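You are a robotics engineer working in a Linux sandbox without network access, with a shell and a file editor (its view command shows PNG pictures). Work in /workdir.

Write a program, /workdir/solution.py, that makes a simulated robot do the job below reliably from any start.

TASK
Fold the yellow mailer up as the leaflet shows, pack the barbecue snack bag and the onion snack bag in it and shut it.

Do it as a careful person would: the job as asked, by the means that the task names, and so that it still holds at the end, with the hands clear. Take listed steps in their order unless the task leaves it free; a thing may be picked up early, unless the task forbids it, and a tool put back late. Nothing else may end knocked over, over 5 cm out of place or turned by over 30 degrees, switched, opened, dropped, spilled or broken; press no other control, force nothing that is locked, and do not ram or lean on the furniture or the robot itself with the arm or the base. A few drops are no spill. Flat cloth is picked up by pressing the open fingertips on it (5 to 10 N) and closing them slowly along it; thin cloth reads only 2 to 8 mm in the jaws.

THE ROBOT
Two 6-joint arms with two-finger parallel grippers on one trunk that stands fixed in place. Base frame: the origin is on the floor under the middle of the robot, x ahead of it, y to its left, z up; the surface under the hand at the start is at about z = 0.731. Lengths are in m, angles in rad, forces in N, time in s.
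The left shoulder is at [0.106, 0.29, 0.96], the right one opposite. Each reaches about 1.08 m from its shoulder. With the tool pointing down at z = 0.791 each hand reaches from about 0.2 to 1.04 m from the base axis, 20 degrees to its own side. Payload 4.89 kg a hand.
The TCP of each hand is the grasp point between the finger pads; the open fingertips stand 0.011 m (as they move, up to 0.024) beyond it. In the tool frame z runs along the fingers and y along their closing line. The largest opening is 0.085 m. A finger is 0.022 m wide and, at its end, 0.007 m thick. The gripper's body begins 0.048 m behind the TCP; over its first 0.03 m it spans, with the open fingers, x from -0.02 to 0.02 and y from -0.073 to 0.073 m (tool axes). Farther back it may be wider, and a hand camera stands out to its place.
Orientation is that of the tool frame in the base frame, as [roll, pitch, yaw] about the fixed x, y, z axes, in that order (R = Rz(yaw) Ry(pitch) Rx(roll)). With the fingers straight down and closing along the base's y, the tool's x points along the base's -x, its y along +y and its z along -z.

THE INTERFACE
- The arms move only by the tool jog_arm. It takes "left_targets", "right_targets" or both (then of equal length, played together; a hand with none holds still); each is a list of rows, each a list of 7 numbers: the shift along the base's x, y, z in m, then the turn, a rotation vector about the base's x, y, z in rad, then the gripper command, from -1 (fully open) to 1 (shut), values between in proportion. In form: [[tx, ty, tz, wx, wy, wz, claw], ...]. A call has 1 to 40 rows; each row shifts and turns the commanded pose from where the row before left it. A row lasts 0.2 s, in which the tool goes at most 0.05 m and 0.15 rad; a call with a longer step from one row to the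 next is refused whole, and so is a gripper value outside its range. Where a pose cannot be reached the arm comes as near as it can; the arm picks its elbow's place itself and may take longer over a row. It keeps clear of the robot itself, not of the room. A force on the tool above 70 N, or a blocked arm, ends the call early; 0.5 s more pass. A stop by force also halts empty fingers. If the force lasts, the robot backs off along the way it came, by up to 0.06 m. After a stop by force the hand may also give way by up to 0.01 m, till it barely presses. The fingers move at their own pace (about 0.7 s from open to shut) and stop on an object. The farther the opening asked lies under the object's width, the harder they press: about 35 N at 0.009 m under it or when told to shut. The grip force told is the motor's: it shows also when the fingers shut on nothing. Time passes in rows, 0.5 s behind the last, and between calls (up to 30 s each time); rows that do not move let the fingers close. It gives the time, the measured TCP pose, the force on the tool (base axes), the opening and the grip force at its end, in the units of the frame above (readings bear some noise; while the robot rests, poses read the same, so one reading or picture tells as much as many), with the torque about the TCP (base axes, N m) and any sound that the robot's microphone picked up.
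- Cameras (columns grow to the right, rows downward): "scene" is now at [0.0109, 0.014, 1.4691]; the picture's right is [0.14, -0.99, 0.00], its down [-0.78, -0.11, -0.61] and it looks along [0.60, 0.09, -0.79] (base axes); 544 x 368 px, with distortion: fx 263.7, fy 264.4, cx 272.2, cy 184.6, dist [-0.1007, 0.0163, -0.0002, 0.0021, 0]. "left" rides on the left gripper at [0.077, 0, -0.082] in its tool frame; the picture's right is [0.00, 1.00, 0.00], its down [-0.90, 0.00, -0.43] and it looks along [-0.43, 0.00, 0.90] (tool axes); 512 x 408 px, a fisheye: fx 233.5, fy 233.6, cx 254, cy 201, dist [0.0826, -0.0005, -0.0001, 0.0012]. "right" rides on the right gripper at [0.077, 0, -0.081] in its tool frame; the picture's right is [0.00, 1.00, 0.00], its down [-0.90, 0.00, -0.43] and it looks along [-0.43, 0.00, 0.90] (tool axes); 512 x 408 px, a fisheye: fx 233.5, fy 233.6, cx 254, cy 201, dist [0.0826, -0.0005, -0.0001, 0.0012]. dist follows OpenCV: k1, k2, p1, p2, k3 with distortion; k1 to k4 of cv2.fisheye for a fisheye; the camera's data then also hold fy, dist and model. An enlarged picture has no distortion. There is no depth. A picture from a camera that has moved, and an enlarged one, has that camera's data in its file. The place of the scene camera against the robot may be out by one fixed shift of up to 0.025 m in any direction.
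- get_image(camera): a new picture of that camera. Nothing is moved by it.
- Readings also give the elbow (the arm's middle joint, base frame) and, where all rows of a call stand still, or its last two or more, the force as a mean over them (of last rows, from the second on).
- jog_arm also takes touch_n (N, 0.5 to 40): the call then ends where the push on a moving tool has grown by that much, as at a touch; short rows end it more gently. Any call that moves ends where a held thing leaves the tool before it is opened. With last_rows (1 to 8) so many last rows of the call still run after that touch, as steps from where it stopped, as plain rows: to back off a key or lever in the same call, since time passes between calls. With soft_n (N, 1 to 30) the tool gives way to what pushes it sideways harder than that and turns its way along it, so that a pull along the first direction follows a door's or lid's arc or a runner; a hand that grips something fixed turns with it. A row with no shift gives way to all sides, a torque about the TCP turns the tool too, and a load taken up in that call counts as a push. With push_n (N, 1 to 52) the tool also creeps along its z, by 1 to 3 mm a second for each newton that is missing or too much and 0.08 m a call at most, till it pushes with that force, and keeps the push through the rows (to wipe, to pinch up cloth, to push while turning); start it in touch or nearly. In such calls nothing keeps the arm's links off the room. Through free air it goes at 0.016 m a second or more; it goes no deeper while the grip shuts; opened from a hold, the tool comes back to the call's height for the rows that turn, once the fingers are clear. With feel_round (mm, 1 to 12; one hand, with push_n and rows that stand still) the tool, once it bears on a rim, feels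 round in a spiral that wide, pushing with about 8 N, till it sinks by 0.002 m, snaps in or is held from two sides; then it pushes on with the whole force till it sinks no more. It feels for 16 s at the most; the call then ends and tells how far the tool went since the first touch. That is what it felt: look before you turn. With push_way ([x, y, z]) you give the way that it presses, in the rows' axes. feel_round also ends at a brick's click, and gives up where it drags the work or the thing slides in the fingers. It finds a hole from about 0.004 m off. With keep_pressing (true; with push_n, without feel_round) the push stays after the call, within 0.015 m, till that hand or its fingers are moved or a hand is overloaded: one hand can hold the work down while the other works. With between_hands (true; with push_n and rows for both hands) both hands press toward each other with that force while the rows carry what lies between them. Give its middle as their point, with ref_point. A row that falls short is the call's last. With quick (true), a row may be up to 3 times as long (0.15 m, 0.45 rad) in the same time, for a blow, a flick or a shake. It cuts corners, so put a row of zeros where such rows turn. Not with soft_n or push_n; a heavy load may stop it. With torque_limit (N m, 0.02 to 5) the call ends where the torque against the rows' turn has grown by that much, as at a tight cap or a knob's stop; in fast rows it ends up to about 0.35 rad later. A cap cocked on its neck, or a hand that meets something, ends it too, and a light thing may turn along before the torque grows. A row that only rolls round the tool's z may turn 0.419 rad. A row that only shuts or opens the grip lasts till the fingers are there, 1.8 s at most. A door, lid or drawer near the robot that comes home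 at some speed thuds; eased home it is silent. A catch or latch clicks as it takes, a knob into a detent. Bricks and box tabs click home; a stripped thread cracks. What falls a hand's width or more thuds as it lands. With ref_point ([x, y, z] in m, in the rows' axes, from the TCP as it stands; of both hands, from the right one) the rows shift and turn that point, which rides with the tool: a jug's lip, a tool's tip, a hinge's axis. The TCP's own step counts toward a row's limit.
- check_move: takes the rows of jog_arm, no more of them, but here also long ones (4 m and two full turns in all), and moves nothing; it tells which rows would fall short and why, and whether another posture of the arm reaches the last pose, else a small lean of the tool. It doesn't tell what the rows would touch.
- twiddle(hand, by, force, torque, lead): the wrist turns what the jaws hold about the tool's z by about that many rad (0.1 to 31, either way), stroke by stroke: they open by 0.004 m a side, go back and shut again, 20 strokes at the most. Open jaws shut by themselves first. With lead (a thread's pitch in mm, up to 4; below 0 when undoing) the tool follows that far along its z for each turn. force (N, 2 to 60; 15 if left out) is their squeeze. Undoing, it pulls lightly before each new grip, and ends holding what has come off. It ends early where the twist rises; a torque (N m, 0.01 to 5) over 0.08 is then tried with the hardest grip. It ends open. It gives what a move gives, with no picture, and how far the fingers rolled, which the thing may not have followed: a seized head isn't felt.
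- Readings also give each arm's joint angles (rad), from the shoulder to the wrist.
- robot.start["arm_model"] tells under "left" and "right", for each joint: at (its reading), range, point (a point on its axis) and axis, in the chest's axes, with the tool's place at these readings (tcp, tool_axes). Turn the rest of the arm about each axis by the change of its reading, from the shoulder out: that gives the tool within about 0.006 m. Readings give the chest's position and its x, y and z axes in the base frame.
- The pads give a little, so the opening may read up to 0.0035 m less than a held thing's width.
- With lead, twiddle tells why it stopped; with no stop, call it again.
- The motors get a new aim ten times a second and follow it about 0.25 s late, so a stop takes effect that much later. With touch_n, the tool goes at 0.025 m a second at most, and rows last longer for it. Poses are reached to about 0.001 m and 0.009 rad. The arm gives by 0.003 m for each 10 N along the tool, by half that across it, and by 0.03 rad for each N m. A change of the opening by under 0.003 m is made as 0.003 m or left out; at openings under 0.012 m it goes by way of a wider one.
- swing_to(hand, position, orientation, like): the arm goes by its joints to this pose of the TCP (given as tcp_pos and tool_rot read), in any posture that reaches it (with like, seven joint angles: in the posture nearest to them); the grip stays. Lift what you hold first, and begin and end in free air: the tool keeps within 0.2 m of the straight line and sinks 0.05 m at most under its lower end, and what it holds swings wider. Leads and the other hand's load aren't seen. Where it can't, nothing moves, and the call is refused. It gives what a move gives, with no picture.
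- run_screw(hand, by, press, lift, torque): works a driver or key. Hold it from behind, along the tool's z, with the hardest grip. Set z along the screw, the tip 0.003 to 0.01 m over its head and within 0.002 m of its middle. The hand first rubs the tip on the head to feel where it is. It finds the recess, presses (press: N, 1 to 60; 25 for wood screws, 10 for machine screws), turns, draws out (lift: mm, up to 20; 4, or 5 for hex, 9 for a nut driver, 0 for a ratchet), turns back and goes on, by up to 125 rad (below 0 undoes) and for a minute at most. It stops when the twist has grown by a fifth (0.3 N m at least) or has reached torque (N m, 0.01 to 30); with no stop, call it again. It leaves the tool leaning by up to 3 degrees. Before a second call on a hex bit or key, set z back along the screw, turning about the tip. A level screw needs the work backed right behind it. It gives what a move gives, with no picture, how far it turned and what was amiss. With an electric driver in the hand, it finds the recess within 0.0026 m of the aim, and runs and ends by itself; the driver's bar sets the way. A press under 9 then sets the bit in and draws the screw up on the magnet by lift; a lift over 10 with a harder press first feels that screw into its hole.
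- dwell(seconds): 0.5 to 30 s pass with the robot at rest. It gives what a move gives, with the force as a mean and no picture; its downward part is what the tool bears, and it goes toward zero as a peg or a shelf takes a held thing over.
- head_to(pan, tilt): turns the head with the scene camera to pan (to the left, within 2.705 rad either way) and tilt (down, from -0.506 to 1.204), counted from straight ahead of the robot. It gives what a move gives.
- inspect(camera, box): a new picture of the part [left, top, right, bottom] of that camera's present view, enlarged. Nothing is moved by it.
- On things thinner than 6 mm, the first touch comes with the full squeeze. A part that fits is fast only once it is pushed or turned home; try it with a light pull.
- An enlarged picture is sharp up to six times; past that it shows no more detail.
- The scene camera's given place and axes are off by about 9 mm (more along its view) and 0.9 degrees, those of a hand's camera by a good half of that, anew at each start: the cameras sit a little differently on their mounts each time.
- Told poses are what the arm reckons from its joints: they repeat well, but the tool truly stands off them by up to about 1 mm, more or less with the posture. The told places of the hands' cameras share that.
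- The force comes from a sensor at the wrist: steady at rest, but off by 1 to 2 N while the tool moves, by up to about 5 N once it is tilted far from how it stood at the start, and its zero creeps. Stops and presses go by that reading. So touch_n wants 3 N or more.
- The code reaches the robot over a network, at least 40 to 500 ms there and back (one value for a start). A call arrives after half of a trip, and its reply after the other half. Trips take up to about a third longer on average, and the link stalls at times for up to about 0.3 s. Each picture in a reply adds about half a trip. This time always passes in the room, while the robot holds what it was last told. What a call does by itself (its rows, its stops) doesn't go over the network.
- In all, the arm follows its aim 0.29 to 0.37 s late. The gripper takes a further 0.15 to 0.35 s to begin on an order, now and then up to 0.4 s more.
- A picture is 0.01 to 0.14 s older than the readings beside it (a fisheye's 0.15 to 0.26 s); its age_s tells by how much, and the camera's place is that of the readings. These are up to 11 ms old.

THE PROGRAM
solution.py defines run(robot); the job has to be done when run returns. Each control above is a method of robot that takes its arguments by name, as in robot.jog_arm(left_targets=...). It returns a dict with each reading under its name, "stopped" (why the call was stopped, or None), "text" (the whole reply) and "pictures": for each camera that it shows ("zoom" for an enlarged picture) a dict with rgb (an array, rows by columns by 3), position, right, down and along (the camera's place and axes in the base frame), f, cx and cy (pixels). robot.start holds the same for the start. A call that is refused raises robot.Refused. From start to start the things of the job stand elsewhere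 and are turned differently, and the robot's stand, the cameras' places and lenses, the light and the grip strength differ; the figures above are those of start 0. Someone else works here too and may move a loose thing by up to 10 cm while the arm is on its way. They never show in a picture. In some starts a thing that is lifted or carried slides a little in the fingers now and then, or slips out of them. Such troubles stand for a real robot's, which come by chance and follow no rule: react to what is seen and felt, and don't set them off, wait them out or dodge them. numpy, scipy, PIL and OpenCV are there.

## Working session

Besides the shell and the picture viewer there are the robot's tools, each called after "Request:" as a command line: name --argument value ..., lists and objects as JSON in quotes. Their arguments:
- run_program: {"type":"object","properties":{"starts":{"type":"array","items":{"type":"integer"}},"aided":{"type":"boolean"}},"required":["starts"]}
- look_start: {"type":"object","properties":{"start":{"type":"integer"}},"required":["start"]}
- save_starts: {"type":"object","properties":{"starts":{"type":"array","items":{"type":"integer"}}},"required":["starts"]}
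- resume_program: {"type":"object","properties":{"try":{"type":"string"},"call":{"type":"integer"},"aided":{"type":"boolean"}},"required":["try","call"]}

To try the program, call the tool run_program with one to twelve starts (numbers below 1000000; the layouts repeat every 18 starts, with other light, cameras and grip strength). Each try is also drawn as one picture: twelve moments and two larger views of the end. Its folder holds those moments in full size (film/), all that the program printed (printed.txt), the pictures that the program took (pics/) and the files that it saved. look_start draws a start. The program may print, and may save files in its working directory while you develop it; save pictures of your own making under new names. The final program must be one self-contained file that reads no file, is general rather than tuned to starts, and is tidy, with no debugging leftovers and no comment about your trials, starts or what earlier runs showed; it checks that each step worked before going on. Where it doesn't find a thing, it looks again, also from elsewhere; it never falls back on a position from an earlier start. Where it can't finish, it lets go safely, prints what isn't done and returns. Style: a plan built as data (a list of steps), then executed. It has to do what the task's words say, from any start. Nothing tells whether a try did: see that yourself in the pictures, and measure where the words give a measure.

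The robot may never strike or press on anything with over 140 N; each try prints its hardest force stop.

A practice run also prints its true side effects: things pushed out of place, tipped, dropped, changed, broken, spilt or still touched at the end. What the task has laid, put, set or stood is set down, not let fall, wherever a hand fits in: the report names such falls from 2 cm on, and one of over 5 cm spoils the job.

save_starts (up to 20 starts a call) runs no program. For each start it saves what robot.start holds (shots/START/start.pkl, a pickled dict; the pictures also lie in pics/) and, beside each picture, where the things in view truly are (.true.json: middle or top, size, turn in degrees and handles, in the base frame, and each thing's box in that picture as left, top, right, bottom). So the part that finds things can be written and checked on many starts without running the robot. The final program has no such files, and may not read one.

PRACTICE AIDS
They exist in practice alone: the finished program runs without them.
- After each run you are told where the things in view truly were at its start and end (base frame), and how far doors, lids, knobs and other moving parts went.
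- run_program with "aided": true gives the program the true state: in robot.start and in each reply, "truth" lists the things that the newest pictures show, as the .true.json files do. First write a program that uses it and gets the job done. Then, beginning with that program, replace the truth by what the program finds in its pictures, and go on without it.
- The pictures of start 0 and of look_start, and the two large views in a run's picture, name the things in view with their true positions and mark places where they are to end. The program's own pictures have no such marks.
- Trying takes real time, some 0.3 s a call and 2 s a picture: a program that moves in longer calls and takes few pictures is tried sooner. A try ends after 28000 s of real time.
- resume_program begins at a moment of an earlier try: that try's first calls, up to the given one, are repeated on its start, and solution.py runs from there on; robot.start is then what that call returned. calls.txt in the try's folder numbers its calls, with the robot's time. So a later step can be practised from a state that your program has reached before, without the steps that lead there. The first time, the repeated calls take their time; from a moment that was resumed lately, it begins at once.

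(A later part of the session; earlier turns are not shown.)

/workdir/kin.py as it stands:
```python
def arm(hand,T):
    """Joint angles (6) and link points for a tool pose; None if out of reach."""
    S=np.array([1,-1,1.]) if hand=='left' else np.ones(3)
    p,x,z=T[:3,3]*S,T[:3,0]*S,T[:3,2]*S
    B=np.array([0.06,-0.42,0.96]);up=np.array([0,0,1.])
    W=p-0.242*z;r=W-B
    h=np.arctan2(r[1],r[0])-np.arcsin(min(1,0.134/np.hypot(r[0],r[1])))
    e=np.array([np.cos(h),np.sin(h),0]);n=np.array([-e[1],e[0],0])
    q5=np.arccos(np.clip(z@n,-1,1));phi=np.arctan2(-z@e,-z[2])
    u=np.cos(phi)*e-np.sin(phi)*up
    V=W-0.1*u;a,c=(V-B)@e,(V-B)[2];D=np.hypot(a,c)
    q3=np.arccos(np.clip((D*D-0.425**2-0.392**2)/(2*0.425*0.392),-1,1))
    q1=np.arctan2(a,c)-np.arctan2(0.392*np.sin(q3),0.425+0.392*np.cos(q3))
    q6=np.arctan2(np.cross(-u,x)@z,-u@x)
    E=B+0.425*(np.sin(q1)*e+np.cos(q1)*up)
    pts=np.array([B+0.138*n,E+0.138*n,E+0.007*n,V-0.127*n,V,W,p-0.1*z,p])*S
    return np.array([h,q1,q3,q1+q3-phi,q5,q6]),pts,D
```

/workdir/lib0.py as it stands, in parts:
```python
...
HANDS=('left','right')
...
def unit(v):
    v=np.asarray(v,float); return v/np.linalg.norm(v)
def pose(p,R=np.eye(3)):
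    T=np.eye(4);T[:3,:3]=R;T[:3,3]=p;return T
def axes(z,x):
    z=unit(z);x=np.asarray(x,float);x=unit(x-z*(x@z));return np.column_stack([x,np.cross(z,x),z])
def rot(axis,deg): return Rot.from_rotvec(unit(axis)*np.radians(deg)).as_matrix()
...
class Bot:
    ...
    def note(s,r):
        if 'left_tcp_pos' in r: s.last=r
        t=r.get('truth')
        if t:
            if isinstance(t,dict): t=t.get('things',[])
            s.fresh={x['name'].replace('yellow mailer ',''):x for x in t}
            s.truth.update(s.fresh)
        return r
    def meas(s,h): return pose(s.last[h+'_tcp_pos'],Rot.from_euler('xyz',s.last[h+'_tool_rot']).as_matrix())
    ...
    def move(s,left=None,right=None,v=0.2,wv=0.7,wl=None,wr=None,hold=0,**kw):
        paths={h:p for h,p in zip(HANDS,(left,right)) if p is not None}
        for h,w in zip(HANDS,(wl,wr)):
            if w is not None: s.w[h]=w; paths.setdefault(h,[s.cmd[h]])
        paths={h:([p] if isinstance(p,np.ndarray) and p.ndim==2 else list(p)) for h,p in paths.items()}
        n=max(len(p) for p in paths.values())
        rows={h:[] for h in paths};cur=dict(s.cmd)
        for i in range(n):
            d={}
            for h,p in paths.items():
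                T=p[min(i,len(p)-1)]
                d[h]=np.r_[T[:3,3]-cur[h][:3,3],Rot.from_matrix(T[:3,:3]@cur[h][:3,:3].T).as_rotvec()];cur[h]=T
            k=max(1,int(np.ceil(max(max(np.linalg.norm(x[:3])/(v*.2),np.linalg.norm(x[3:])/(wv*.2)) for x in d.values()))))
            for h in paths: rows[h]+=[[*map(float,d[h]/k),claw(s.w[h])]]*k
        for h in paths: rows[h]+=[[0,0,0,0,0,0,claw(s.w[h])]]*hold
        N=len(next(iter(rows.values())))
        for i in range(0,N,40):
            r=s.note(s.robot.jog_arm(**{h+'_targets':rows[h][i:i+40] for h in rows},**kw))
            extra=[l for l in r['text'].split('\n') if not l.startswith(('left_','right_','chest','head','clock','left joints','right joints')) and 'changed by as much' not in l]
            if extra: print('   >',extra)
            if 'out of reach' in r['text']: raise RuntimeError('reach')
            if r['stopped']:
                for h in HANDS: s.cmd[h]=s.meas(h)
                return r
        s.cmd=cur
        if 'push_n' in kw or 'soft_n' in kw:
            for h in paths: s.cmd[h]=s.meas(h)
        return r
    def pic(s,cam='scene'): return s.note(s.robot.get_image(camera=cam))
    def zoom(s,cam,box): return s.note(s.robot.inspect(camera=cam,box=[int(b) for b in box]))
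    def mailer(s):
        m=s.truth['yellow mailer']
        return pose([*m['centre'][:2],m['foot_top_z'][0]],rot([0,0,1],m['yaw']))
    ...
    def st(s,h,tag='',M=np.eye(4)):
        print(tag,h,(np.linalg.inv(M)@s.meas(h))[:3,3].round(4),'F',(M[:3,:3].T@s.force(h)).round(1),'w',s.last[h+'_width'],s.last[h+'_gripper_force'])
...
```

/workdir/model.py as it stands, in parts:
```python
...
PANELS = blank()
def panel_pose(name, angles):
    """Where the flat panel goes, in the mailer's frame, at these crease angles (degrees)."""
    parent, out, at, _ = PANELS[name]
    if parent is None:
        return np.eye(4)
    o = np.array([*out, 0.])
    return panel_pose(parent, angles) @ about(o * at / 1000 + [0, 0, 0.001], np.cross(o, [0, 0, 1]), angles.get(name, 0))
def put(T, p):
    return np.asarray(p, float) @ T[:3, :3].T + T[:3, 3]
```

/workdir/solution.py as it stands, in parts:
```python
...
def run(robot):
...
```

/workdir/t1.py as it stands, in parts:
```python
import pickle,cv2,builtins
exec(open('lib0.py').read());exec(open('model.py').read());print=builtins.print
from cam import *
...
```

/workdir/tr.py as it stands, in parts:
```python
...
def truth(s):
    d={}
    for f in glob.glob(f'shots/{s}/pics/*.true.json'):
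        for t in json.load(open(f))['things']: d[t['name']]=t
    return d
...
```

View /workdir/pics/m.png

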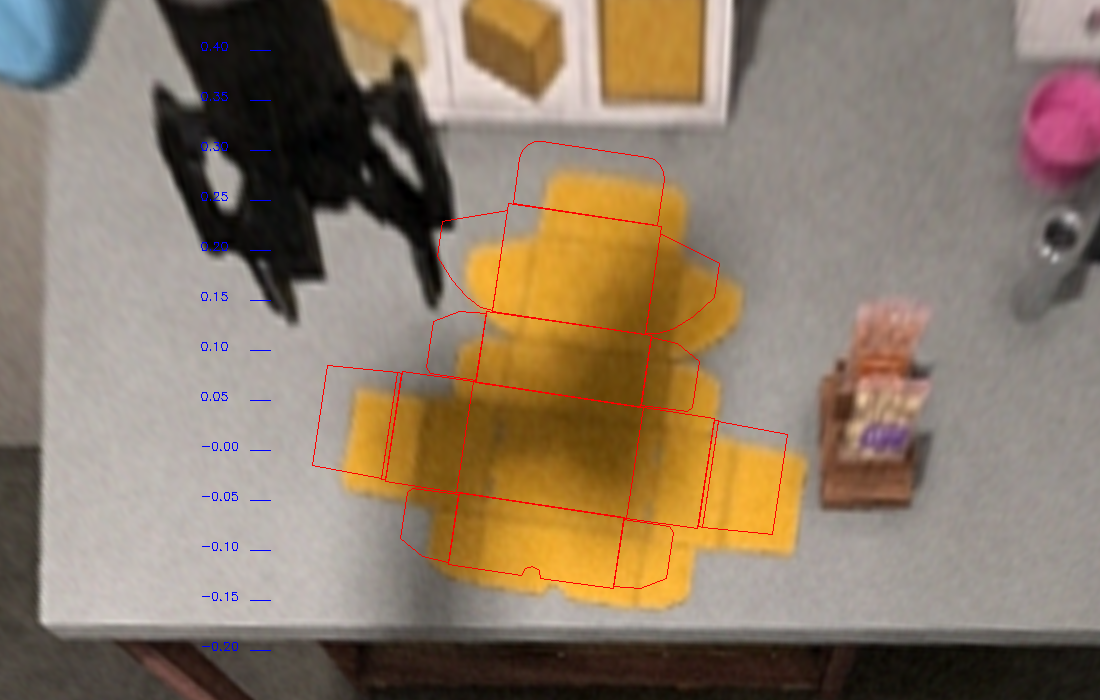

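```bash
cd /workdir && cat > paths.py <<'E'
def tool(lx=0, ly=0, cam=-90):
    """Tool axes with the wrist leaning lx degrees toward +x and ly toward +y, the camera on the side cam."""
    return axes(-np.array([np.tan(np.radians(lx)), np.tan(np.radians(ly)), 1]), [np.cos(np.radians(cam)), np.sin(np.radians(cam)), 0])
def reach(w):
    """How far the fingertips stand beyond the TCP at this opening."""
    return np.sqrt(0.0575 ** 2 - (w / 2 - 0.0057) ** 2) - 0.0335
def finger(p, R, w=0.0, side=0):
    """The TCP pose that has a fingertip (side 0: the middle of both) at p."""
    return pose(np.asarray(p, float) - R @ [0, side * (w / 2 + 0.0037), reach(w)], R)
def against(P, u, v, R, w=0.0, side=0, gap=0.0):
    """The TCP pose with the fingertip on the outer face of the panel placed at P."""
    n = -P[:3, 2]
    half = abs(n @ R[:, 0]) * 0.011 + abs(n @ R[:, 1]) * (0.0037 if side else 0.0075)
    return finger(put(P, [u, v, 0]) + n * (half + gap), R, w, side)
def between(keys, step=8):
    """Rows between the key rows, their first column at most step apart."""
    keys = np.array(keys, float)
    out = [keys[0]]
    for a, b in zip(keys, keys[1:]):
        out += list(np.linspace(a, b, max(1, int(np.ceil(abs(b[0] - a[0]) / step))) + 1)[1:])
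    return out
FLIP = np.diag([-1., 1, 1, 1])
def handed(T, s):
    """A tool pose meant for the right side, for side s."""
    return T if s > 0 else FLIP @ T @ np.diag([1., -1, 1, 1])
E
cat > chk.py <<'E'
import builtins,cv2
for f in('lib0.py','kin.py','model.py','paths.py'): exec(open(f).read())
print=builtins.print
def grid(x,y,z,d=0.004):
    g=[np.linspace(a,b,max(2,int(abs(b-a)/d)+1)) for a,b in(x,y,z)]
    return np.stack(np.meshgrid(*g),-1).reshape(-1,3)
def bar(a,b,hx,r=0.006):
    a,b=np.array(a),np.array(b);c=np.linspace(a,b,int(np.linalg.norm(b-a)/0.004)+2)
    c=np.vstack([c+r*np.array([np.cos(t),np.sin(t)]) for t in np.arange(8)*np.pi/4])
    return np.vstack([np.c_[np.full(len(c),x),c] for x in np.linspace(-hx,hx,7)])
def gripper(w):
    dy=(w-0.0854)/2;dz=reach(w)-0.0105;q=0.8*(1-w/0.0854)
    A=(0.0682+dy,-0.04+dz);B=(0.0502+dy,-0.0335+dz);C=(0.0493+dy,-0.03+dz)
    D=(0.0306+0.0315*np.cos(q)+0.0041*np.sin(q),0.0549-0.1384+0.0315*np.sin(q)-0.0041*np.cos(q))
    pad=grid((-.011,.011),(w/2,w/2+.0075),(-.027+dz,.0105+dz),0.0025)
    link=np.vstack([bar(A,B,.0135),bar(A,C,.0135),bar(A,D,.0135),bar(D,(0.0306,-0.0835),.0135),bar((0.0132,-0.0775),B,.0195)])
    m=lambda p:np.vstack([p,p*[1,-1,1]])
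    t=np.arange(40)*np.pi/20
    body=np.vstack([grid((-.03,.03),(-.04,.04),(-.075,-.0634))]+[np.c_[.04*np.cos(t),.043*np.sin(t),t*0+z] for z in np.arange(-0.075,-0.2,-0.006)])
    cam=grid((.035,.095),(-.018,.018),(-.112,-.076),0.006)
    return {'pad':m(pad),'link':m(link),'body':body,'cam':cam}
def polydist(q,poly):
    a=poly;b=np.roll(poly,-1,0);d=b-a
    v=q[:,None,:2]-a;t=np.clip((v*d).sum(-1)/((d*d).sum(-1)+1e-12),0,1)
    e=np.linalg.norm(v-t[...,None]*d,axis=-1).min(1)
    y=q[:,1:2];cr=((a[:,1]>y)!=(b[:,1]>y))&(q[:,:1]<a[:,0]+(y-a[:,1])*d[:,0]/(d[:,1]+1e-15))
    e[cr.sum(1)%2==1]=0
    return np.hypot(e,q[:,2]-0.001)-0.001
def clear(T,w,ang,target=(),lim=12,show=4):
    out=[]
    for part,p in gripper(w).items():
        P=put(T,p);out.append((P[:,2].min()*1000,part,'table'))
        for n in PANELS:
            q=put(np.linalg.inv(panel_pose(n,ang)),P);q=q[abs(q[:,2])<0.02]
            if len(q) and not(part=='pad' and n in target): out.append((polydist(q,PANELS[n][3]).min()*1000,part,n))
    return ', '.join('%s/%s %.0f'%(b,c,a) for a,b,c in sorted(out)[:show] if a<lim)
E
cat > t2.py <<'E'
exec(open('chk.py').read())
def ear(which,keys,ang):
    sy=1 if which=='back' else -1;n='right %s ear'%which
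    for a,u,r,lx,ly,cam in between(keys,15):
        A=dict(ang);A[n]=a;T=against(panel_pose(n,A),0.0834+u/1000,sy*(0.056+r/1000),tool(lx,ly,cam))
        A[n]=max(a,0)
        print(n,round(a),clear(T,0,A,[n]), '| incl %.0f'%np.degrees(np.arcsin(T[:3,2]@panel_pose(n,A)[:3,2])))
for wall in (70,80):
    ang={'front':wall,'back':wall,'lid':5}
    ear('back',[(-25,38,30,48,30,0),(0,38,30,48,28,0),(45,38,32,48,5,0),(90,38,36,40,-10,0),(160,36,40,15,-20,0)],ang)
    ang['right back ear']=82
    ear('front',[(-25,38,40,20,-20,0),(0,38,40,20,-20,0),(90,38,40,20,-10,-20),(160,36,40,10,-10,-60)],ang)
E
python3 t2.py
```

```text
right back ear -25 pad/table 10 | incl 7
right back ear -12  | incl 6
right back ear 0 link/right back ear 11 | incl 6
right back ear 15  | incl 11
right back ear 30  | incl 17
right back ear 45  | incl 24
right back ear 60  | incl 30
right back ear 75 link/right wing 9 | incl 35
right back ear 90  | incl 40
right back ear 104  | incl 41
right back ear 118  | incl 41
right back ear 132  | incl 42
right back ear 146  | incl 42
right back ear 160 pad/back 12 | incl 42
right front ear -25  | incl -0
right front ear -12  | incl -0
right front ear 0 link/right front ear 12 | incl -0
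right front ear 15  | incl 3
right front ear 30  | incl 7
right front ear 45  | incl 10
right front ear 60  | incl 14
right front ear 75  | incl 17
right front ear 90  | incl 20
right front ear 104  | incl 20
right front ear 118  | incl 19
right front ear 132 link/right front ear 11 | incl 17
right front ear 146 link/right front ear 11 | incl 15
right front ear 160 link/right front ear 10, pad/front 11 | incl 13
right back ear -25  | incl 14
right back ear -12  | incl 14
right back ear 0  | incl 13
right back ear 15  | incl 18
right back ear 30  | incl 23
right back ear 45  | incl 29
right back ear 60  | incl 34
right back ear 75 link/right wing 8, body/right wing 11 | incl 37
right back ear 90 link/right wing 0 | incl 40
right back ear 104 link/right wing 2 | incl 39
right back ear 118 link/right wing 5 | incl 37
right back ear 132 link/right wing 6 | incl 35
right back ear 146 link/right wing 5, link/lid 8 | incl 33
right back ear 160 link/right wing 2, link/lid 2 | incl 33
right front ear -25  | incl 9
right front ear -12  | incl 9
right front ear 0  | incl 9
right front ear 15  | incl 13
right front ear 30  | incl 15
right front ear 45  | incl 17
right front ear 60  | incl 18
right front ear 75  | incl 19
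right front ear 90  | incl 20
right front ear 104  | incl 17
right front ear 118  | incl 14
right front ear 132 link/right front ear 7, link/front 11 | incl 10
right front ear 146 link/right front ear 6, link/front 9 | incl 7
right front ear 160 link/right front ear 5, link/front 6, pad/front 11 | incl 3
```

```bash
cd /workdir && cat > t2.py <<'E'
exec(open('chk.py').read())
def ear(which,keys,ang):
    sy=1 if which=='back' else -1;n='right %s ear'%which
    for a,u,r,lx,ly,cam in between(keys,15):
        A=dict(ang);A[n]=a;T=against(panel_pose(n,A),0.0834+u/1000,sy*(0.056+r/1000),tool(lx,ly,cam))
        A[n]=max(a,0);c=clear(T,0,A,[n],10)
        if c:print(n,round(a),c, '| incl %.0f'%np.degrees(np.arcsin(T[:3,2]@panel_pose(n,A)[:3,2])))
for wall in (70,80):
    ang={'front':wall,'back':wall,'lid':5};print(wall)
    ear('back',[(-25,38,32,50,35,0),(0,38,32,50,32,0),(45,38,32,52,5,0),(90,38,36,52,-22,-20),(125,38,40,40,-32,-30),(160,36,40,20,-30,-40)],ang)
    ang['right back ear']=82
    ear('front',[(-25,38,42,20,-25,0),(0,38,42,20,-25,0),(90,38,42,20,-10,-10),(160,36,42,15,0,-30)],ang)
E
python3 t2.py
cat > d1.py <<'E'
def shift(v): return pose(np.asarray(v,float))
def spot(E,x,y,psi): return E@pose([x,y,0],rot([0,0,1],psi))
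def glide(A,B,step=10):
    """Mailer poses from A to B."""
    a=np.degrees(Rot.from_matrix(A[:3,:3].T@B[:3,:3]).as_rotvec()[2]);n=int(abs(a)/step)+1
    return [pose(A[:3,3]+(B[:3,3]-A[:3,3])*t,A[:3,:3]@rot([0,0,1],a*t)) for t in np.linspace(0,1,n+1)[1:]]
UP=lambda h:shift([0,0,h])
BACK=lambda d:shift([0,0,-d])
SIDE={1:'right',-1:'left'}
def go(b,h,path,w=None,**k):
    if w is not None:k['wl' if h=='left' else 'wr']=w
    return b.move(**{h:path},**k)
def now(b,n):
    n={'front':'front wall','back':'back wall','tuck':'tuck flap'}.get(n,n)
    for a,c in((' outer',' outer wall'),(' top',' wall top'),(' inner',' inner wall'),(' wing',' lid wing')):
        if n.endswith(a):n=n.replace(a,c)
    return b.truth.get(n,{}).get('now',0)
def angles(b): return {n:now(b,n) for n in PANELS if n!='base'}
def park(b,h):
    s=1 if h=='right' else -1
    T=b.cmd[h];z=E[2,3]+0.27
    go(b,h,[UP(max(0,z-T[2,3]))@T,E@pose([CX+s*0.3,0.05,0.27],tool(s*10,0,-90))])
def view(b,r=0.2):
    p=b.robot.start['pictures']['scene'] if 'scene' in b.robot.start.get('pictures',{}) else b.pic()['pictures']['scene']
    d=put(b.mailer(),[0,0.02,0.08])-p['position'];z=d@p['along']
    u,v,k=p['cx']+p['f']*(d@p['right'])/z,p['cy']+p['f']*(d@p['down'])/z,p['f']*r/z
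    b.zoom('scene',[u-k*1.45,v-k,u+k*1.45,v+k]);b.ang('view')
def cage(b):
    M=b.mailer();G=spot(E,CX,0.095,0)
    f={'left':lambda z:finger([-0.1345-0.009,0.056+0.0125,z],tool(0,0,180)@rot([0,0,1],0)),'right':lambda z:finger([0.1345+0.009,-0.056-0.0125,z],tool(0,0,-90))}
    f['left']=lambda z:finger([-0.1345-0.009,0.056+0.0125,z],tool(0,0,-90))
    b.move(**{h:M@f[h](0.16) for h in f},wl=0,wr=0)
    b.move(**{h:M@f[h](0.008) for h in f})
    b.move(**{h:M@f[h](-0.0015) for h in f},v=0.02)
    b.move(**{h:[m@f[h](-0.0015) for m in glide(M,G,3)] for h in f},v=0.07);b.ang('caged')
    b.move(**{h:G@f[h](0.06) for h in f})
def pin(b,h,T,w):
    go(b,h,[UP(0.05)@T,UP(0.006)@T],w);go(b,h,UP(-0.006)@T,v=0.03);b.st(h,'pin',b.mailer())
def scoop(P,u,v,out,R,s,w=0,side=0):
    """Finger under the edge point (u,v) of the panel at P, s beyond it."""
    n=-P[:3,2];o=P[:3,:3]@[*out,0];z=R[:,2]
    if z@n<=0: return against(P,u-out[0]*s,v-out[1]*s,R,w,side)
    m=unit(np.cross(np.cross(o,n),z));m*=np.sign(m@n)
    half=abs(m@R[:,0])*0.011+abs(m@R[:,1])*(0.0037 if side else 0.0075)
    return finger(put(P,[u,v,0])+z*s+m*half,R,w,side)
def front(b):
    M=b.mailer();R=tool(20,-28,0);P=lambda a:panel_pose('front',{'front':a})
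    pin(b,'left',M@finger([-0.04,0.068,0.005],tool(-30,0,180),0.05),0.05)
    S=lambda a:M@scoop(P(a),0.055,-0.128,(0,-1),R,0.02)
    out=M@shift([0,-0.022,0])@np.linalg.inv(M)@S(0)
    go(b,'right',[UP(0.08)@out,out])
    go(b,'right',[S(a) for a in range(0,61,6)],v=0.08);b.ang('60')
    A=lambda a:M@against(P(a),0.05,-0.108,R)
    go(b,'right',[A(a) for a in np.linspace(66,146,11)],v=0.1,hold=2);b.st('right','',M);b.ang('146')
    go(b,'right',[A(a) for a in np.linspace(146,68,8)]+[A(68)@BACK(0.06)]);b.ang('rest')
    go(b,'left',UP(0.05)@b.cmd['left']);park(b,'left')
def grab(b,h,x,lx,cam,a=None):
    M=b.mailer();a0=now(b,'front')
    G=lambda a:panel_pose('front',{'front':a-90})@finger([x,-0.056,0.036],tool(lx,0,cam))
    go(b,h,M@G(a0)@BACK(0.08),0.045)
    go(b,h,M@G(a0));go(b,h,M@G(a0),0,hold=3)
    if a: go(b,h,M@G(a),v=0.05)
    b.st(h,'grab',M);b.ang()
    return G(a or a0)
def carry(b,h,G,goal):
    go(b,h,[m@G for m in glide(b.cmd[h]@np.linalg.inv(G),goal)],v=0.1,wv=0.5);b.ang('carried')
    print((np.linalg.inv(goal)@b.mailer())[:2,[0,3]].round(4))
def drop(b,h):
    go(b,h,b.cmd[h],0.04,hold=3);go(b,h,b.cmd[h]@BACK(0.08))
def turn1(b):
    go(b,'right',b.mailer()@finger([0.03,-0.08,0.15],tool(0,-10,-90)))
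    G=grab(b,'right',0.03,0,180);carry(b,'right',G,spot(E,CX,0.165,125));drop(b,'right')
def back(b):
    M=b.mailer();P=lambda a:panel_pose('back',{'back':a})
    T=M@finger([-0.148,0,0.005],tool(-22,0,180),0.07)
    go(b,'right',UP(0.11)@T)
    pin(b,'right',T,0.07)
    R=tool(20,54,75)
    S=lambda a,s:M@scoop(P(a),-0.04,0.304,(0,1),R,s)
    out=UP(-0.004)@S(0,-0.02)
    go(b,'left',[UP(0.1)@out,out]);go(b,'left',UP(-0.004)@S(0,0.022),v=0.08)
    go(b,'left',[S(a,0.022+a*0.0002) for a in range(0,36,5)],v=0.1);b.ang('35')
    keys=[(40,-40,215,20,54,75),(50,-35,195,18,54,76),(65,-30,150,15,52,78),(80,-30,100,12,50,80),(92,-30,58,10,45,82),(145,-30,54,5,25,86)]
    A=lambda a,u,r,lx,ly,c:M@against(P(a),u/1000,0.056+r/1000,tool(lx,ly,c))
    for k0,k1 in zip(keys,keys[1:]):
        go(b,'left',[A(*k) for k in between([k0,k1],4)],v=0.12);b.ang(k1[0])
    b.st('left','',M);view(b,0.25)
    go(b,'left',[A(*k) for k in between([keys[-1],(66,-30,56,10,48,82)])]);go(b,'left',b.cmd['left']@BACK(0.1));b.ang('rest')
    go(b,'left',M@finger([0,0.25,0.25],tool(0,30,100)))
    go(b,'right',UP(0.12)@T);park(b,'left')
def turn2(b):
    G=grab(b,'right',0.03,0,180);carry(b,'right',G,spot(E,CX,0.12,0));drop(b,'right')
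    go(b,'right',b.mailer()@finger([0.15,-0.1,0.18],tool(10,-10,-90)))
BACK_EAR=[(-25,38,32,50,35,0),(0,38,32,50,32,0),(45,38,32,52,5,0),(90,38,36,52,-22,-20),(125,38,40,40,-32,-30),(158,36,40,20,-30,-40)]
FRONT_EAR=[(-30,38,42,20,-25,0),(0,38,42,20,-25,0),(90,38,42,20,-10,-10),(158,36,42,15,0,-30)]
def ears(b,s):
    M=b.mailer();h,o=SIDE[s],SIDE[-s]
    W=lambda T:M@handed(T,s)
    T=W(finger([-0.135,0,0.005],tool(-25,0,180),0.05))
    go(b,o,T@BACK(0.15),0.05);pin(b,o,T,0.05)
    for which,keys,sy in(('back',BACK_EAR,1),('front',FRONT_EAR,-1)):
        n='right %s ear'%which;wall=now(b,which)
        A=lambda a,u,r,lx,ly,c:W(against(panel_pose(n,{which:wall,n:a}),0.0834+u/1000,sy*(0.056+r/1000),tool(lx,ly,c)))
        ks=between(keys,12);path=[A(*k) for k in ks]
        go(b,h,[path[0]@BACK(0.14),path[0]],0)
        go(b,h,path,v=0.1,hold=2);b.st(h,'',M);b.ang(which)
        ret=[A(*k) for k in ks[::-1] if k[0]>65]
        go(b,h,ret+[ret[-1]@BACK(0.12)]);b.ang('rest')
    go(b,o,T@BACK(0.15))
def sidewall(b,s):
    h,o=SIDE[s],SIDE[-s];park(b,h)
    G=grab(b,o,-s*0.035,-s*25,180 if s>0 else 0,90);M=spot(E,CX,0.12,-s*35);carry(b,o,G,M)
    W=lambda T:M@handed(T,s);w=0.055
    R=tool(40,0,-90);side=int(-np.sign(R[0,1]))
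    P=lambda a,f=0:panel_pose('right inner',{'right outer':a,'right top':f/2,'right inner':f/2})
    S=lambda a,d:W(scoop(P(a),0.2325,-0.03,(1,0),R,d,w,side))
    out=W(shift([0.02,0,0])@scoop(P(0),0.2325,-0.03,(1,0),R,0.022,w,side))
    go(b,h,[UP(0.15)@out,out],w)
    go(b,h,[S(a,0.022) for a in range(0,51,5)],v=0.1);b.ang('50')
    A=lambda a,f,u,v,lx:W(against(P(a,f),u/1000,v/1000,tool(lx,0,-90),w,side))
    go(b,h,[A(*k) for k in between([(55,0,205,-28,42),(90,0,200,-5,30)],5)],v=0.1);b.ang('90')
    for k0,k1 in(((0,200,30),(45,203,15)),((45,203,15),(90,205,0))):
        go(b,h,[A(90,f,u,-5,l) for f,u,l in between([k0,k1])],v=0.08);b.ang(k1[0]);b.st(h,'',M)
    view(b)
def pinch(b,s):
    h,o=SIDE[s],SIDE[-s];M=b.mailer();W=lambda T:M@handed(T,s)
    Q=lambda w,z:W(finger([0.088-w/2,-0.005,z],tool(0,0,-90),w))
    for w,z in((0.055,0.064),(0.05,0.05),(0.04,0.038),(0.03,0.032),(0.02,0.03),(0.013,0.03),(0.0,0.03)):
        T=Q(max(w,0.0075),z) if z<0.06 else W(shift([0.006,0,0])@finger([0.088-w/2,-0.005,z],tool(0,0,-90),w))
        go(b,h,T,w,v=0.04,hold=2);b.ang(w);b.st(h,'',M)
    go(b,h,b.cmd[h],0.03,hold=3);go(b,h,UP(0.08)@b.cmd[h]);b.ang('let go')
    drop(b,o);view(b)
E=pose([0.649-0.16*np.cos(0.1047),0.031+0.16*np.sin(0.1047),0.726],rot([0,0,1],-96));CX=-0.074
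E
cat > mk.sh <<'E'
#!/bin/bash
cat lib0.py kin.py model.py paths.py d1.py > solution.py
[ -f d2.py ] && cat d2.py >> solution.py
printf 'def run(robot):\n    b=Bot(robot)\n    for c in """%s""".split():\n        print("##",c,b.last["clock"]);eval(c)\n' "$*" >> solution.py
E
cat > lg.sh <<'E'
#!/bin/bash
d=$(ls -d runs/*|tail -1); echo $d; sed -e "s/'//g; s/ wall//g; s/right /R/g; s/left /L/g; s/ ear/E/g; s/  */ /g" $d/log.txt | cut -c1-${1:-330}
E
chmod +x mk.sh lg.sh; ./mk.sh 'cage(b) front(b) turn1(b) back(b) turn2(b) ears(b,1) ears(b,-1) sidewall(b,1) pinch(b,1)'
```

```text
70
right front ear 160 pad/front 9 | incl 24
80
right front ear 160 pad/front 9 | incl 14
```

Request:
run_program --starts '[13]' --aided true

```text
start 13: the program crashed; ended at 129 s after 51 calls; force stops 0; side effects: order holder was pushed out of place; order left front ear is still touched; order left side is still touched; order right inner is still touched; picture: runs/016_start13/film.png
truly, at the start (base frame, m): yellow mailer middle [0.649, 0.031, 0.727], turned -105.0 degrees; barbecue snack bag middle [0.675, -0.269, 0.793], turned 85.0 degrees; yellow mailer inside top [0.653, 0.03, 0.728], turned -105.0 degrees; onion snack bag middle [0.609, -0.263, 0.793], turned 85.0 degrees; bag spout middle [0.771, -0.448, 0.759], turned -96.0 degrees; yellow mailer left front ear middle [0.589, 0.158, 0.727], turned to -0.0 degrees (shut 90.0, open 0.0); yellow mailer front wall middle [0.561, 0.054, 0.727], turned to 0.0 degrees (shut 90.0, open 0.0); wooden bag holder middle [0.642, -0.266, 0.75], turned 85.0 degrees; spacer sleeve middle [0.818, -0.523, 0.794], turned -96.0 degrees; yellow mailer left outer wall middle [0.68, 0.149, 0.727], turned to -0.0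 degrees (shut 90.0, open 0.0); yellow mailer left wall top middle [0.689, 0.186, 0.727], turned to 0.0 degrees (shut 90.0, open 0.0); yellow mailer left inner wall middle [0.699, 0.222, 0.727], turned to 0.0 degrees (shut 90.0, open 0.0); yellow mailer right front ear middle [0.535, -0.051, 0.727], turned to -0.0 degrees (shut 90.0, open 0.0); yellow mailer left back ear middle [0.764, 0.113, 0.727], turned to 0.0 degrees (shut 90.0, open 0.0); yellow mailer right inner wall middle [0.599, -0.161, 0.727], turned to 0.0 degrees (shut 90.0, open 0.0); yellow mailer back wall middle [0.738, 0.008, 0.727], turned to -0.0 degrees (shut 90.0, open 0.0)
truly, at the end (base frame, m): yellow mailer middle [0.474, -0.227, 0.788], turned -53.0 degrees; barbecue snack bag middle [0.67, -0.397, 0.793], turned 103.0 degrees; yellow mailer inside top [0.476, -0.225, 0.785], turned -53.0 degrees; onion snack bag middle [0.597, -0.415, 0.794], turned 104.0 degrees; yellow mailer left wall top middle [0.374, -0.111, 0.74], turned to 0.8 degrees (shut 90.0, open 0.0); yellow mailer left outer wall middle [0.4, -0.136, 0.754], turned to -11.0 degrees (shut 90.0, open 0.0); yellow mailer left inner wall middle [0.349, -0.086, 0.727], turned to 1.0 degrees (shut 90.0, open 0.0); yellow mailer right inner wall middle [0.585, -0.384, 0.834], turned to -2.2 degrees (shut 90.0, open 0.0); yellow mailer left front ear middle [0.389, -0.136, 0.831], turned to 1.3 degrees (shut 90.0, open 0.0); yellow mailer right wall top middle [0.565, -0.352, 0.827], turned to -2.1 degrees (shut 90.0, open 0.0); yellow mailer left back ear middle [0.47, -0.11, 0.726], turned to 3.1 degrees (shut 90.0, open 0.0); yellow mailer right outer wall middle [0.544, -0.322, 0.818], turned to -1.1 degrees (shut 90.0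, open 0.0); yellow mailer right front ear middle [0.514, -0.305, 0.886], turned to -1.2 degrees (shut 90.0, open 0.0); yellow mailer front wall middle [0.452, -0.22, 0.859], turned to 72.3 degrees (shut 90.0, open 0.0); wooden bag holder middle [0.636, -0.403, 0.75], turned 103.0 degrees; yellow mailer left lid wing middle [0.525, -0.059, 0.774], turned to -12.5 degrees (shut 90.0, open 0.0)
truly, parts that move: yellow mailer left front ear turns from 90 (shut) to 0 (open) degrees: -0 at the start, -4.9 to 1.4 on the way, 1.3 at the end; yellow mailer front wall turns from 90 (shut) to 0 (open) degrees: 0 at the start, 0 to 140.5 on the way, 72.3 at the end; yellow mailer left outer wall turns from 90 (shut) to 0 (open) degrees: -0 at the start, -14 to 2.2 on the way, -11 at the end; yellow mailer left wall top turns from 90 (shut) to 0 (open) degrees: 0 at the start, -3.9 to 0.9 on the way, 0.8 at the end; yellow mailer left inner wall turns from 90 (shut) to 0 (open) degrees: 0 at the start, 0 to 1 on the way, 1 at the end; yellow mailer right front ear turns from 90 (shut) to 0 (open) degrees: -0 at the start, -4.9 to 2.5 on the way, -1.2 at the end; yellow mailer left back ear turns from 90 (shut) to 0 (open) degrees: 0 at the start, -4.6 to 3.3 on the way, 3.1 at the end; yellow mailer right inner wall turns from 90 (shut) to 0 (open) degrees: 0 at the start, -2.2 to 0.9 on the way, -2.2 at the end
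Traceback (most recent call last):
  File "solution.py", line 285, in run
    print("##",c,b.last["clock"]);eval(c)
                                  ~~~~^^^
  File "<string>", line 1, in <module>
  File "solution.py", line 253, in ears
    go(b,h,[path[0]@BACK(0.14),path[0]],0)
    ~~^^^^^^^^^^^^^^^^^^^^^^^^^^^^^^^^^^^^
  File "solution.py", line 160, in go
    return b.move(**{h:path},**k)
           ~~~~~~^^^^^^^^^^^^^^^^
  File "solution.py", line 54, in move
    if 'out of reach' in r['text']: raise RuntimeError('reach')
                                    ^^^^^^^^^^^^^^^^^^^^^^^^^^^
RuntimeError: reach
```

```bash
cd /workdir && ./lg.sh
```

```text
runs/016_start13
## cage(b) 0.0
caged t=8.0 [0.596, 0.108, 0.728] -95.0 0 {}
## front(b) 9.2
pin L[-0.0501 0.0676 0.025 ] F [ 0.7 -2.7 17.4] w 0.0515 3.1
60 t=21.1 [0.598, 0.108, 0.728] -94.0 0 {front: 60.9}
 R[ 0.0579 -0.0277 0.0551] F [ 0. -2.3 2. ] w 0.0 16.2
146 t=24.4 [0.598, 0.108, 0.727] -94.0 0 {RfrontE: -4.9, front: 140.5, LfrontE: -4.9}
rest t=27.2 [0.598, 0.108, 0.727] -94.0 0 {RfrontE: -0.9, front: 72.7, LfrontE: -0.9}
 > [stopped in row 2 (Lhand): the held thing Lthe tool; the commanded pose is now the measured one]
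## turn1(b) 32.7
grab R[ 0.029 -0.0731 0.057 ] F [ 0.2 -0.3 -0.6] w 0.002 15.0
 t=42.2 [0.597, 0.108, 0.728] -94.0 0 {front: 72.6, RfrontE: -0.9, LfrontE: -0.9}
carried t=48.1 [0.664, 0.105, 0.728] 29.0 0 {front: 72.7, RfrontE: -0.9, LfrontE: -0.9}
[[ 1.0e+00 2.5e-03]
 [-0.0e+00 -3.0e-04]]
## back(b) 51.5
pin R[-0.1527 0.0017 0.0203] F [-2.1 1. 11.5] w 0.0725 4.4
35 t=65.3 [0.664, 0.105, 0.728] 29.0 0 {tuck flap: 4.7, LfrontE: -0.9, lid: 12.8, front: 72.7, back: 26.2}
50 t=66.8 [0.664, 0.105, 0.728] 29.0 0 {tuck flap: 2.9, LfrontE: -0.9, lid: 11.8, front: 72.7, back: 43.2}
65 t=68.6 [0.664, 0.105, 0.728] 29.0 0 {lid: 10.0, tuck flap: 1.1, LfrontE: -0.9, back: 60.6, front: 72.7}
80 t=70.4 [0.664, 0.105, 0.727] 29.0 0 {lid: 6.0, LfrontE: -0.9, back: 78.9, tuck flap: 1.0, front: 72.7}
92 t=71.9 [0.664, 0.105, 0.727] 29.0 0 {back: 92.3, lid: 0.7, LfrontE: -0.9, tuck flap: 1.0, front: 72.7}
145 t=75.7 [0.665, 0.104, 0.727] 29.0 0 {back: 141.9, LbackE: -4.5, lid: 0.7, LfrontE: -0.9, Llid wing: -6.6, front: 72.7, RbackE: -2.9, tuck flap: 1.0}
 L[-0.0279 0.0249 0.0577] F [-0.1 1.8 1.8] w 0.0501 0.5
view t=75.7 [0.665, 0.104, 0.727] 29.0 0 {back: 141.9, LbackE: -4.6, lid: 0.7, LfrontE: -0.9, Llid wing: -6.6, front: 72.7, RbackE: -3.2, tuck flap: 1.0}
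rest t=80.1 [0.665, 0.104, 0.728] 29.0 0 {LbackE: -1.2, LfrontE: -0.9, Llid wing: -2.8, back: 123.2, front: 72.7, lid: 1.6, RbackE: -1.2, tuck flap: 1.0}
 > [stopped in row 3 (Rhand): the held thing Lthe tool; the commanded pose is now the measured one]
## turn2(b) 85.5
grab R[ 0.0297 -0.0738 0.0579] F [ 0.3 -1.1 2.1] w 0.0053 8.2
 t=95.2 [0.904, 0.097, 0.775] 63.0 50 {Llid wing: -13.9, LbackE: 0.9, Louter: 2.2, lid: 96.1, back: 55.9, LfrontE: -0.9, tuck flap: -16.7, front: 72.0}
carried t=102.0 [0.499, -0.055, 0.787] -62.0 65 {Llid wing: -33.2, LbackE: 1.9, Louter: 0.8, lid: 94.2, LfrontE: -0.9, back: 71.7, tuck flap: -16.2, front: 72.0, RbackE: -1.0}
[[ 0.829 0.1752]
 [ 0.5592 -0.1002]]
##Es(b,1) 109.5
pin L[-0.1484 -0.0141 0.0267] F [-6.6 -4.6 7.6] w 0.0535 5.6
 > [stopped in row 4 (Lhand): the held thing Lthe tool; the commanded pose is now the measured one]
 R[0.0595 0.0474 0.0647] F [1.4 0. 0.5] w 0.0 16.5
back t=124.3 [0.474, -0.223, 0.788] -52.0 55 {Ltop: 0.9, Louter: -9.9, Linner: 1.0, back: 65.7, lid: 45.8, RbackE: -19.0, Rlid wing: -0.8, LbackE: 2.8, Router: 4.5, front: 72.4, tuck flap: -5.0}
rest t=127.5 [0.481, -0.217, 0.787] -50.0 55 {Ltop: 0.8, Louter: -14.0, Linner: 1.0, LfrontE: 1.1, LbackE: 3.3, Rinner: 0.9, Rlid wing: -1.4, Rtop: 1.1, RbackE: -19.1, Router: 1.1, front: 72.2}
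 > [Rhand out of reach, approached as far as the arm can: row 5 (row 5: joint 6 at its end (1 is at the shoulder); short by 0.013 m and 0.052 rad)]
```

View /workdir/runs/016_start13/film.png

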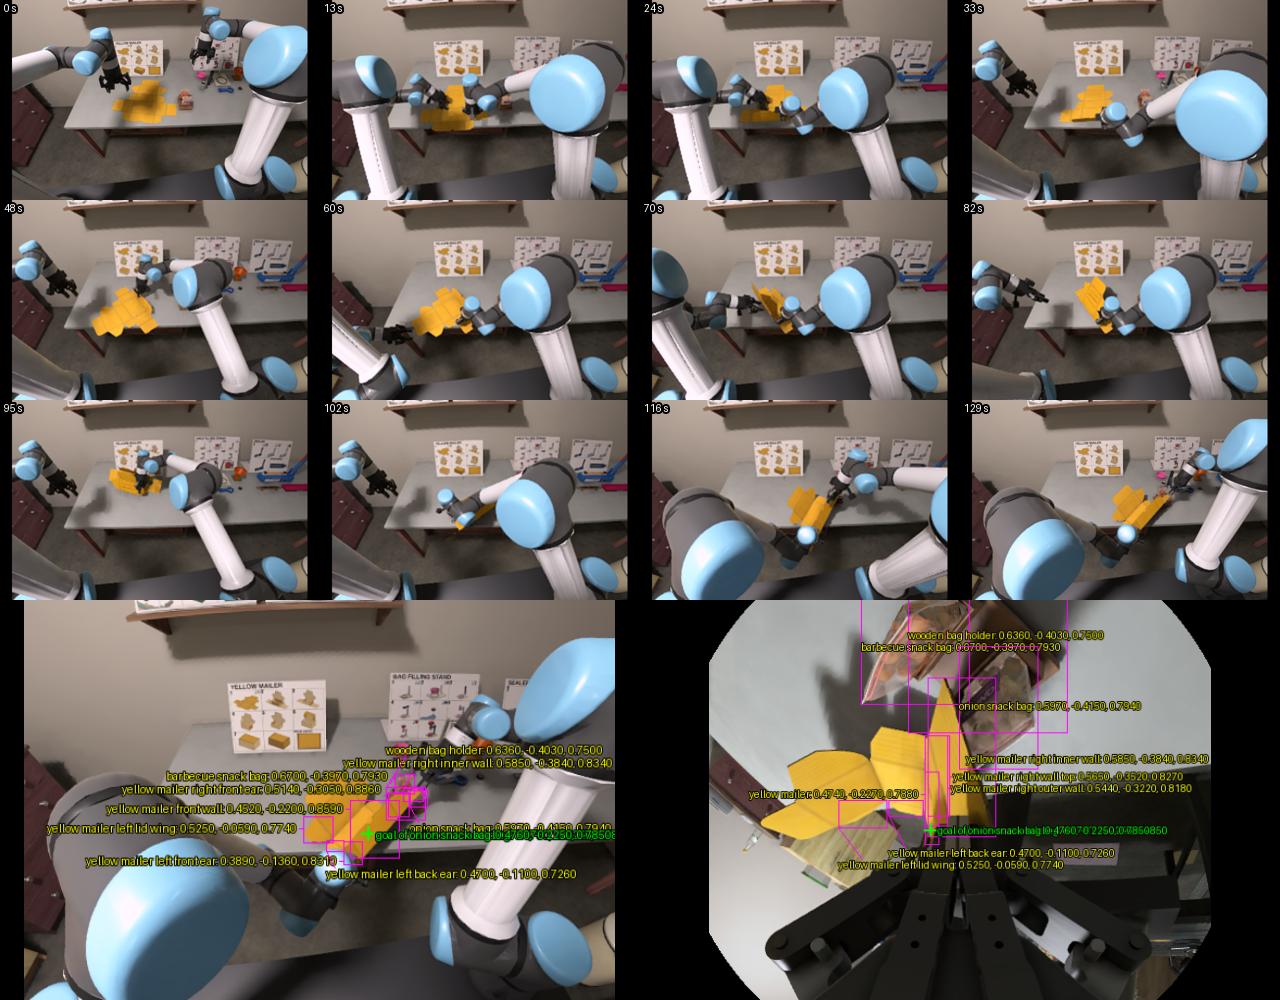

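```bash
cd /workdir && cut -c1-60 runs/016_start13/calls.txt | sed -n 18,32p; ls runs/016_start13/pics runs/016_start13/film
```

```text
18 48.1 s jog_arm
19 50.4 s jog_arm
20 51.5 s jog_arm
21 53.7 s jog_arm
22 55.2 s jog_arm
23 56.6 s jog_arm
24 60.2 s jog_arm
25 61.5 s jog_arm
26 65.3 s jog_arm
27 66.8 s jog_arm
28 68.6 s jog_arm
29 70.4 s jog_arm
30 71.9 s jog_arm
31 75.7 s jog_arm
32 75.8 s inspect
runs/016_start13/film:
00_0s.png
01_13s.png
02_24s.png
03_33s.png
04_48s.png
05_60s.png
06_70s.png
07_82s.png
08_95s.png
09_102s.png
10_116s.png
11_129s.png

runs/016_start13/pics:
000_left.json
000_left.png
000_right.json
000_right.png
000_scene.json
000_scene.png
044_zoom.json
044_zoom.png
```

View /workdir/runs/016_start13/pics/044_zoom.png

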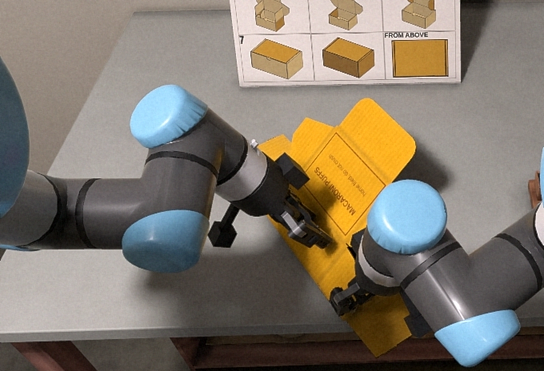

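```bash
cd /workdir && python3 - <<'E'
import re
s=open('lib0.py').read()
old=s[s.index("        N=len(next(iter(rows.values())))"):s.index("        s.cmd=cur\n")]
new='''        N=len(next(iter(rows.values())));i=0
        while i<N:
            r=s.note(s.robot.jog_arm(**{h+'_targets':rows[h][i:i+40] for h in rows},**kw))
            extra=[l for l in r['text'].split('\\n') if not l.startswith(('left_','right_','chest','head','clock','left joints','right joints')) and 'changed by as much' not in l]
            if extra: print('   >',extra)
            if 'out of reach' in r['text']: raise RuntimeError('reach')
            if r['stopped']:
                ab={}
                for h in rows:
                    T=s.cmd[h];ab[h]=[]
                    for q in rows[h]:
                        T=pose(T[:3,3]+q[:3],Rot.from_rotvec(q[3:6]).as_matrix()@T[:3,:3]);ab[h].append(T)
                for h in HANDS: s.cmd[h]=s.meas(h)
                if 'held thing' in r['text']:
                    k=min(N-1,i+int(r['text'].split('stopped in row ')[1].split()[0])-1)
                    return s.move(**{h:ab[h][k:] for h in ab},v=v*1.01,wv=wv*1.01,**kw)
                return r
            i+=40
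'''
open('lib0.py','w').write(s.replace(old,new))
E
cat > d2.py <<'E'
def show(b):
    p=b.pic()['pictures']['scene']
    for cam in(-90,180,90):
        T=pose(put(E,[-0.3,0.1,0.15]),E[:3,:3]@tool(0,45,cam))
        go(b,'left',T,0 if cam!=90 else 0.055)
        d=put(T,[0,0,-0.09])-p['position'];z=d@p['along']
        u,v,k=p['cx']+p['f']*(d@p['right'])/z,p['cy']+p['f']*(d@p['down'])/z,p['f']*0.14/z
        b.zoom('scene',[u-k*1.45,v-k,u+k*1.45,v+k]);np.save('T%d'%cam,b.meas('left'))
E
./mk.sh 'show(b)'
```

```text
(no output)
```

Request:
resume_program --try "016_start13" --call 20 --aided true

```text
start 13: the program crashed; ended at 60 s after 6 calls; force stops 0; side effects: none; picture: runs/017_start13/film.png
truly, at the start (base frame, m): yellow mailer middle [0.649, 0.031, 0.727], turned -105.0 degrees; barbecue snack bag middle [0.675, -0.269, 0.793], turned 85.0 degrees; yellow mailer inside top [0.653, 0.03, 0.728], turned -105.0 degrees; onion snack bag middle [0.609, -0.263, 0.793], turned 85.0 degrees; bag spout middle [0.771, -0.448, 0.759], turned -96.0 degrees; yellow mailer left front ear middle [0.589, 0.158, 0.727], turned to -0.0 degrees (shut 90.0, open 0.0); yellow mailer front wall middle [0.561, 0.054, 0.727], turned to 0.0 degrees (shut 90.0, open 0.0); wooden bag holder middle [0.642, -0.266, 0.75], turned 85.0 degrees; spacer sleeve middle [0.818, -0.523, 0.794], turned -96.0 degrees; yellow mailer left outer wall middle [0.68, 0.149, 0.727], turned to -0.0 degrees (shut 90.0, open 0.0); yellow mailer left wall top middle [0.689, 0.186, 0.727], turned to 0.0 degrees (shut 90.0, open 0.0); yellow mailer left inner wall middle [0.699, 0.222, 0.727], turned to 0.0 degrees (shut 90.0, open 0.0); yellow mailer right front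 ear middle [0.535, -0.051, 0.727], turned to -0.0 degrees (shut 90.0, open 0.0); yellow mailer left back ear middle [0.764, 0.113, 0.727], turned to 0.0 degrees (shut 90.0, open 0.0); yellow mailer right inner wall middle [0.599, -0.161, 0.727], turned to 0.0 degrees (shut 90.0, open 0.0); yellow mailer back wall middle [0.738, 0.008, 0.727], turned to -0.0 degrees (shut 90.0, open 0.0)
truly, at the end (base frame, m): yellow mailer middle [0.664, 0.105, 0.727], turned 29.0 degrees; barbecue snack bag middle [0.675, -0.269, 0.793], turned 85.0 degrees; yellow mailer inside top [0.662, 0.109, 0.728], turned 29.0 degrees; onion snack bag middle [0.609, -0.263, 0.793], turned 85.0 degrees; yellow mailer front wall middle [0.696, 0.047, 0.761], turned to 72.7 degrees (shut 90.0, open 0.0); yellow mailer right front ear middle [0.791, 0.1, 0.76], turned to -0.9 degrees (shut 90.0, open 0.0); yellow mailer right lid wing middle [0.666, 0.316, 0.728], turned to 0.1 degrees (shut 90.0, open 0.0); yellow mailer lid middle [0.575, 0.265, 0.728], turned to 0.0 degrees (shut 90.0, open 0.0); yellow mailer left front ear middle [0.601, -0.006, 0.76], turned to -0.9 degrees (shut 90.0, open 0.0); yellow mailer tuck flap middle [0.532, 0.342, 0.728], turned to 0.0 degrees (shut 90.0, open 0.0); yellow mailer right outer wall middle [0.77, 0.165, 0.728], turned to 0.1 degrees (shut 90.0, open 0.0); yellow mailer right back ear middle [0.714, 0.237, 0.728], turned to 0.1 degrees (shut 90.0, open 0.0); yellow mailer right wall top middle [0.804, 0.183, 0.728], turned to 0.0 degrees (shut 90.0, open 0.0); yellow mailer back wall middle [0.619, 0.186, 0.727], turned to -0.0 degrees (shut 90.0, open 0.0); yellow mailer left outer wall middle [0.557, 0.046, 0.728], turned to 0.1 degrees (shut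 90.0, open 0.0); yellow mailer right inner wall middle [0.837, 0.202, 0.728], turned to 0.0 degrees (shut 90.0, open 0.0)
truly, parts that move: yellow mailer left front ear turns from 90 (shut) to 0 (open) degrees: -0 at the start, -4.9 to -0 on the way, -0.9 at the end; yellow mailer front wall turns from 90 (shut) to 0 (open) degrees: 0 at the start, 0 to 140.5 on the way, 72.7 at the end; yellow mailer left outer wall turns from 90 (shut) to 0 (open) degrees: -0 at the start, -0 to 0.1 on the way, 0.1 at the end; yellow mailer left wall top turns from 90 (shut) to 0 (open) degrees: 0 at the start, 0 to 0 on the way, 0 at the end; yellow mailer left inner wall turns from 90 (shut) to 0 (open) degrees: 0 at the start, 0 to 0 on the way, 0 at the end; yellow mailer right front ear turns from 90 (shut) to 0 (open) degrees: -0 at the start, -4.9 to -0 on the way, -0.9 at the end; yellow mailer left back ear turns from 90 (shut) to 0 (open) degrees: 0 at the start, 0 to 0.1 on the way, 0.1 at the end; yellow mailer right inner wall turns from 90 (shut) to 0 (open) degrees: 0 at the start, 0 to 0 on the way, 0 at the end
Traceback (most recent call last):
  File "solution.py", line 302, in run
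    print("##",c,b.last["clock"]);eval(c)
                                  ~~~~^^^
  File "<string>", line 1, in <module>
  File "solution.py", line 295, in show
    go(b,'left',T,0 if cam!=90 else 0.055)
    ~~^^^^^^^^^^^^^^^^^^^^^^^^^^^^^^^^^^^^
  File "solution.py", line 169, in go
    return b.move(**{h:path},**k)
           ~~~~~~^^^^^^^^^^^^^^^^
  File "solution.py", line 54, in move
    if 'out of reach' in r['text']: raise RuntimeError('reach')
                                    ^^^^^^^^^^^^^^^^^^^^^^^^^^^
RuntimeError: reach
```

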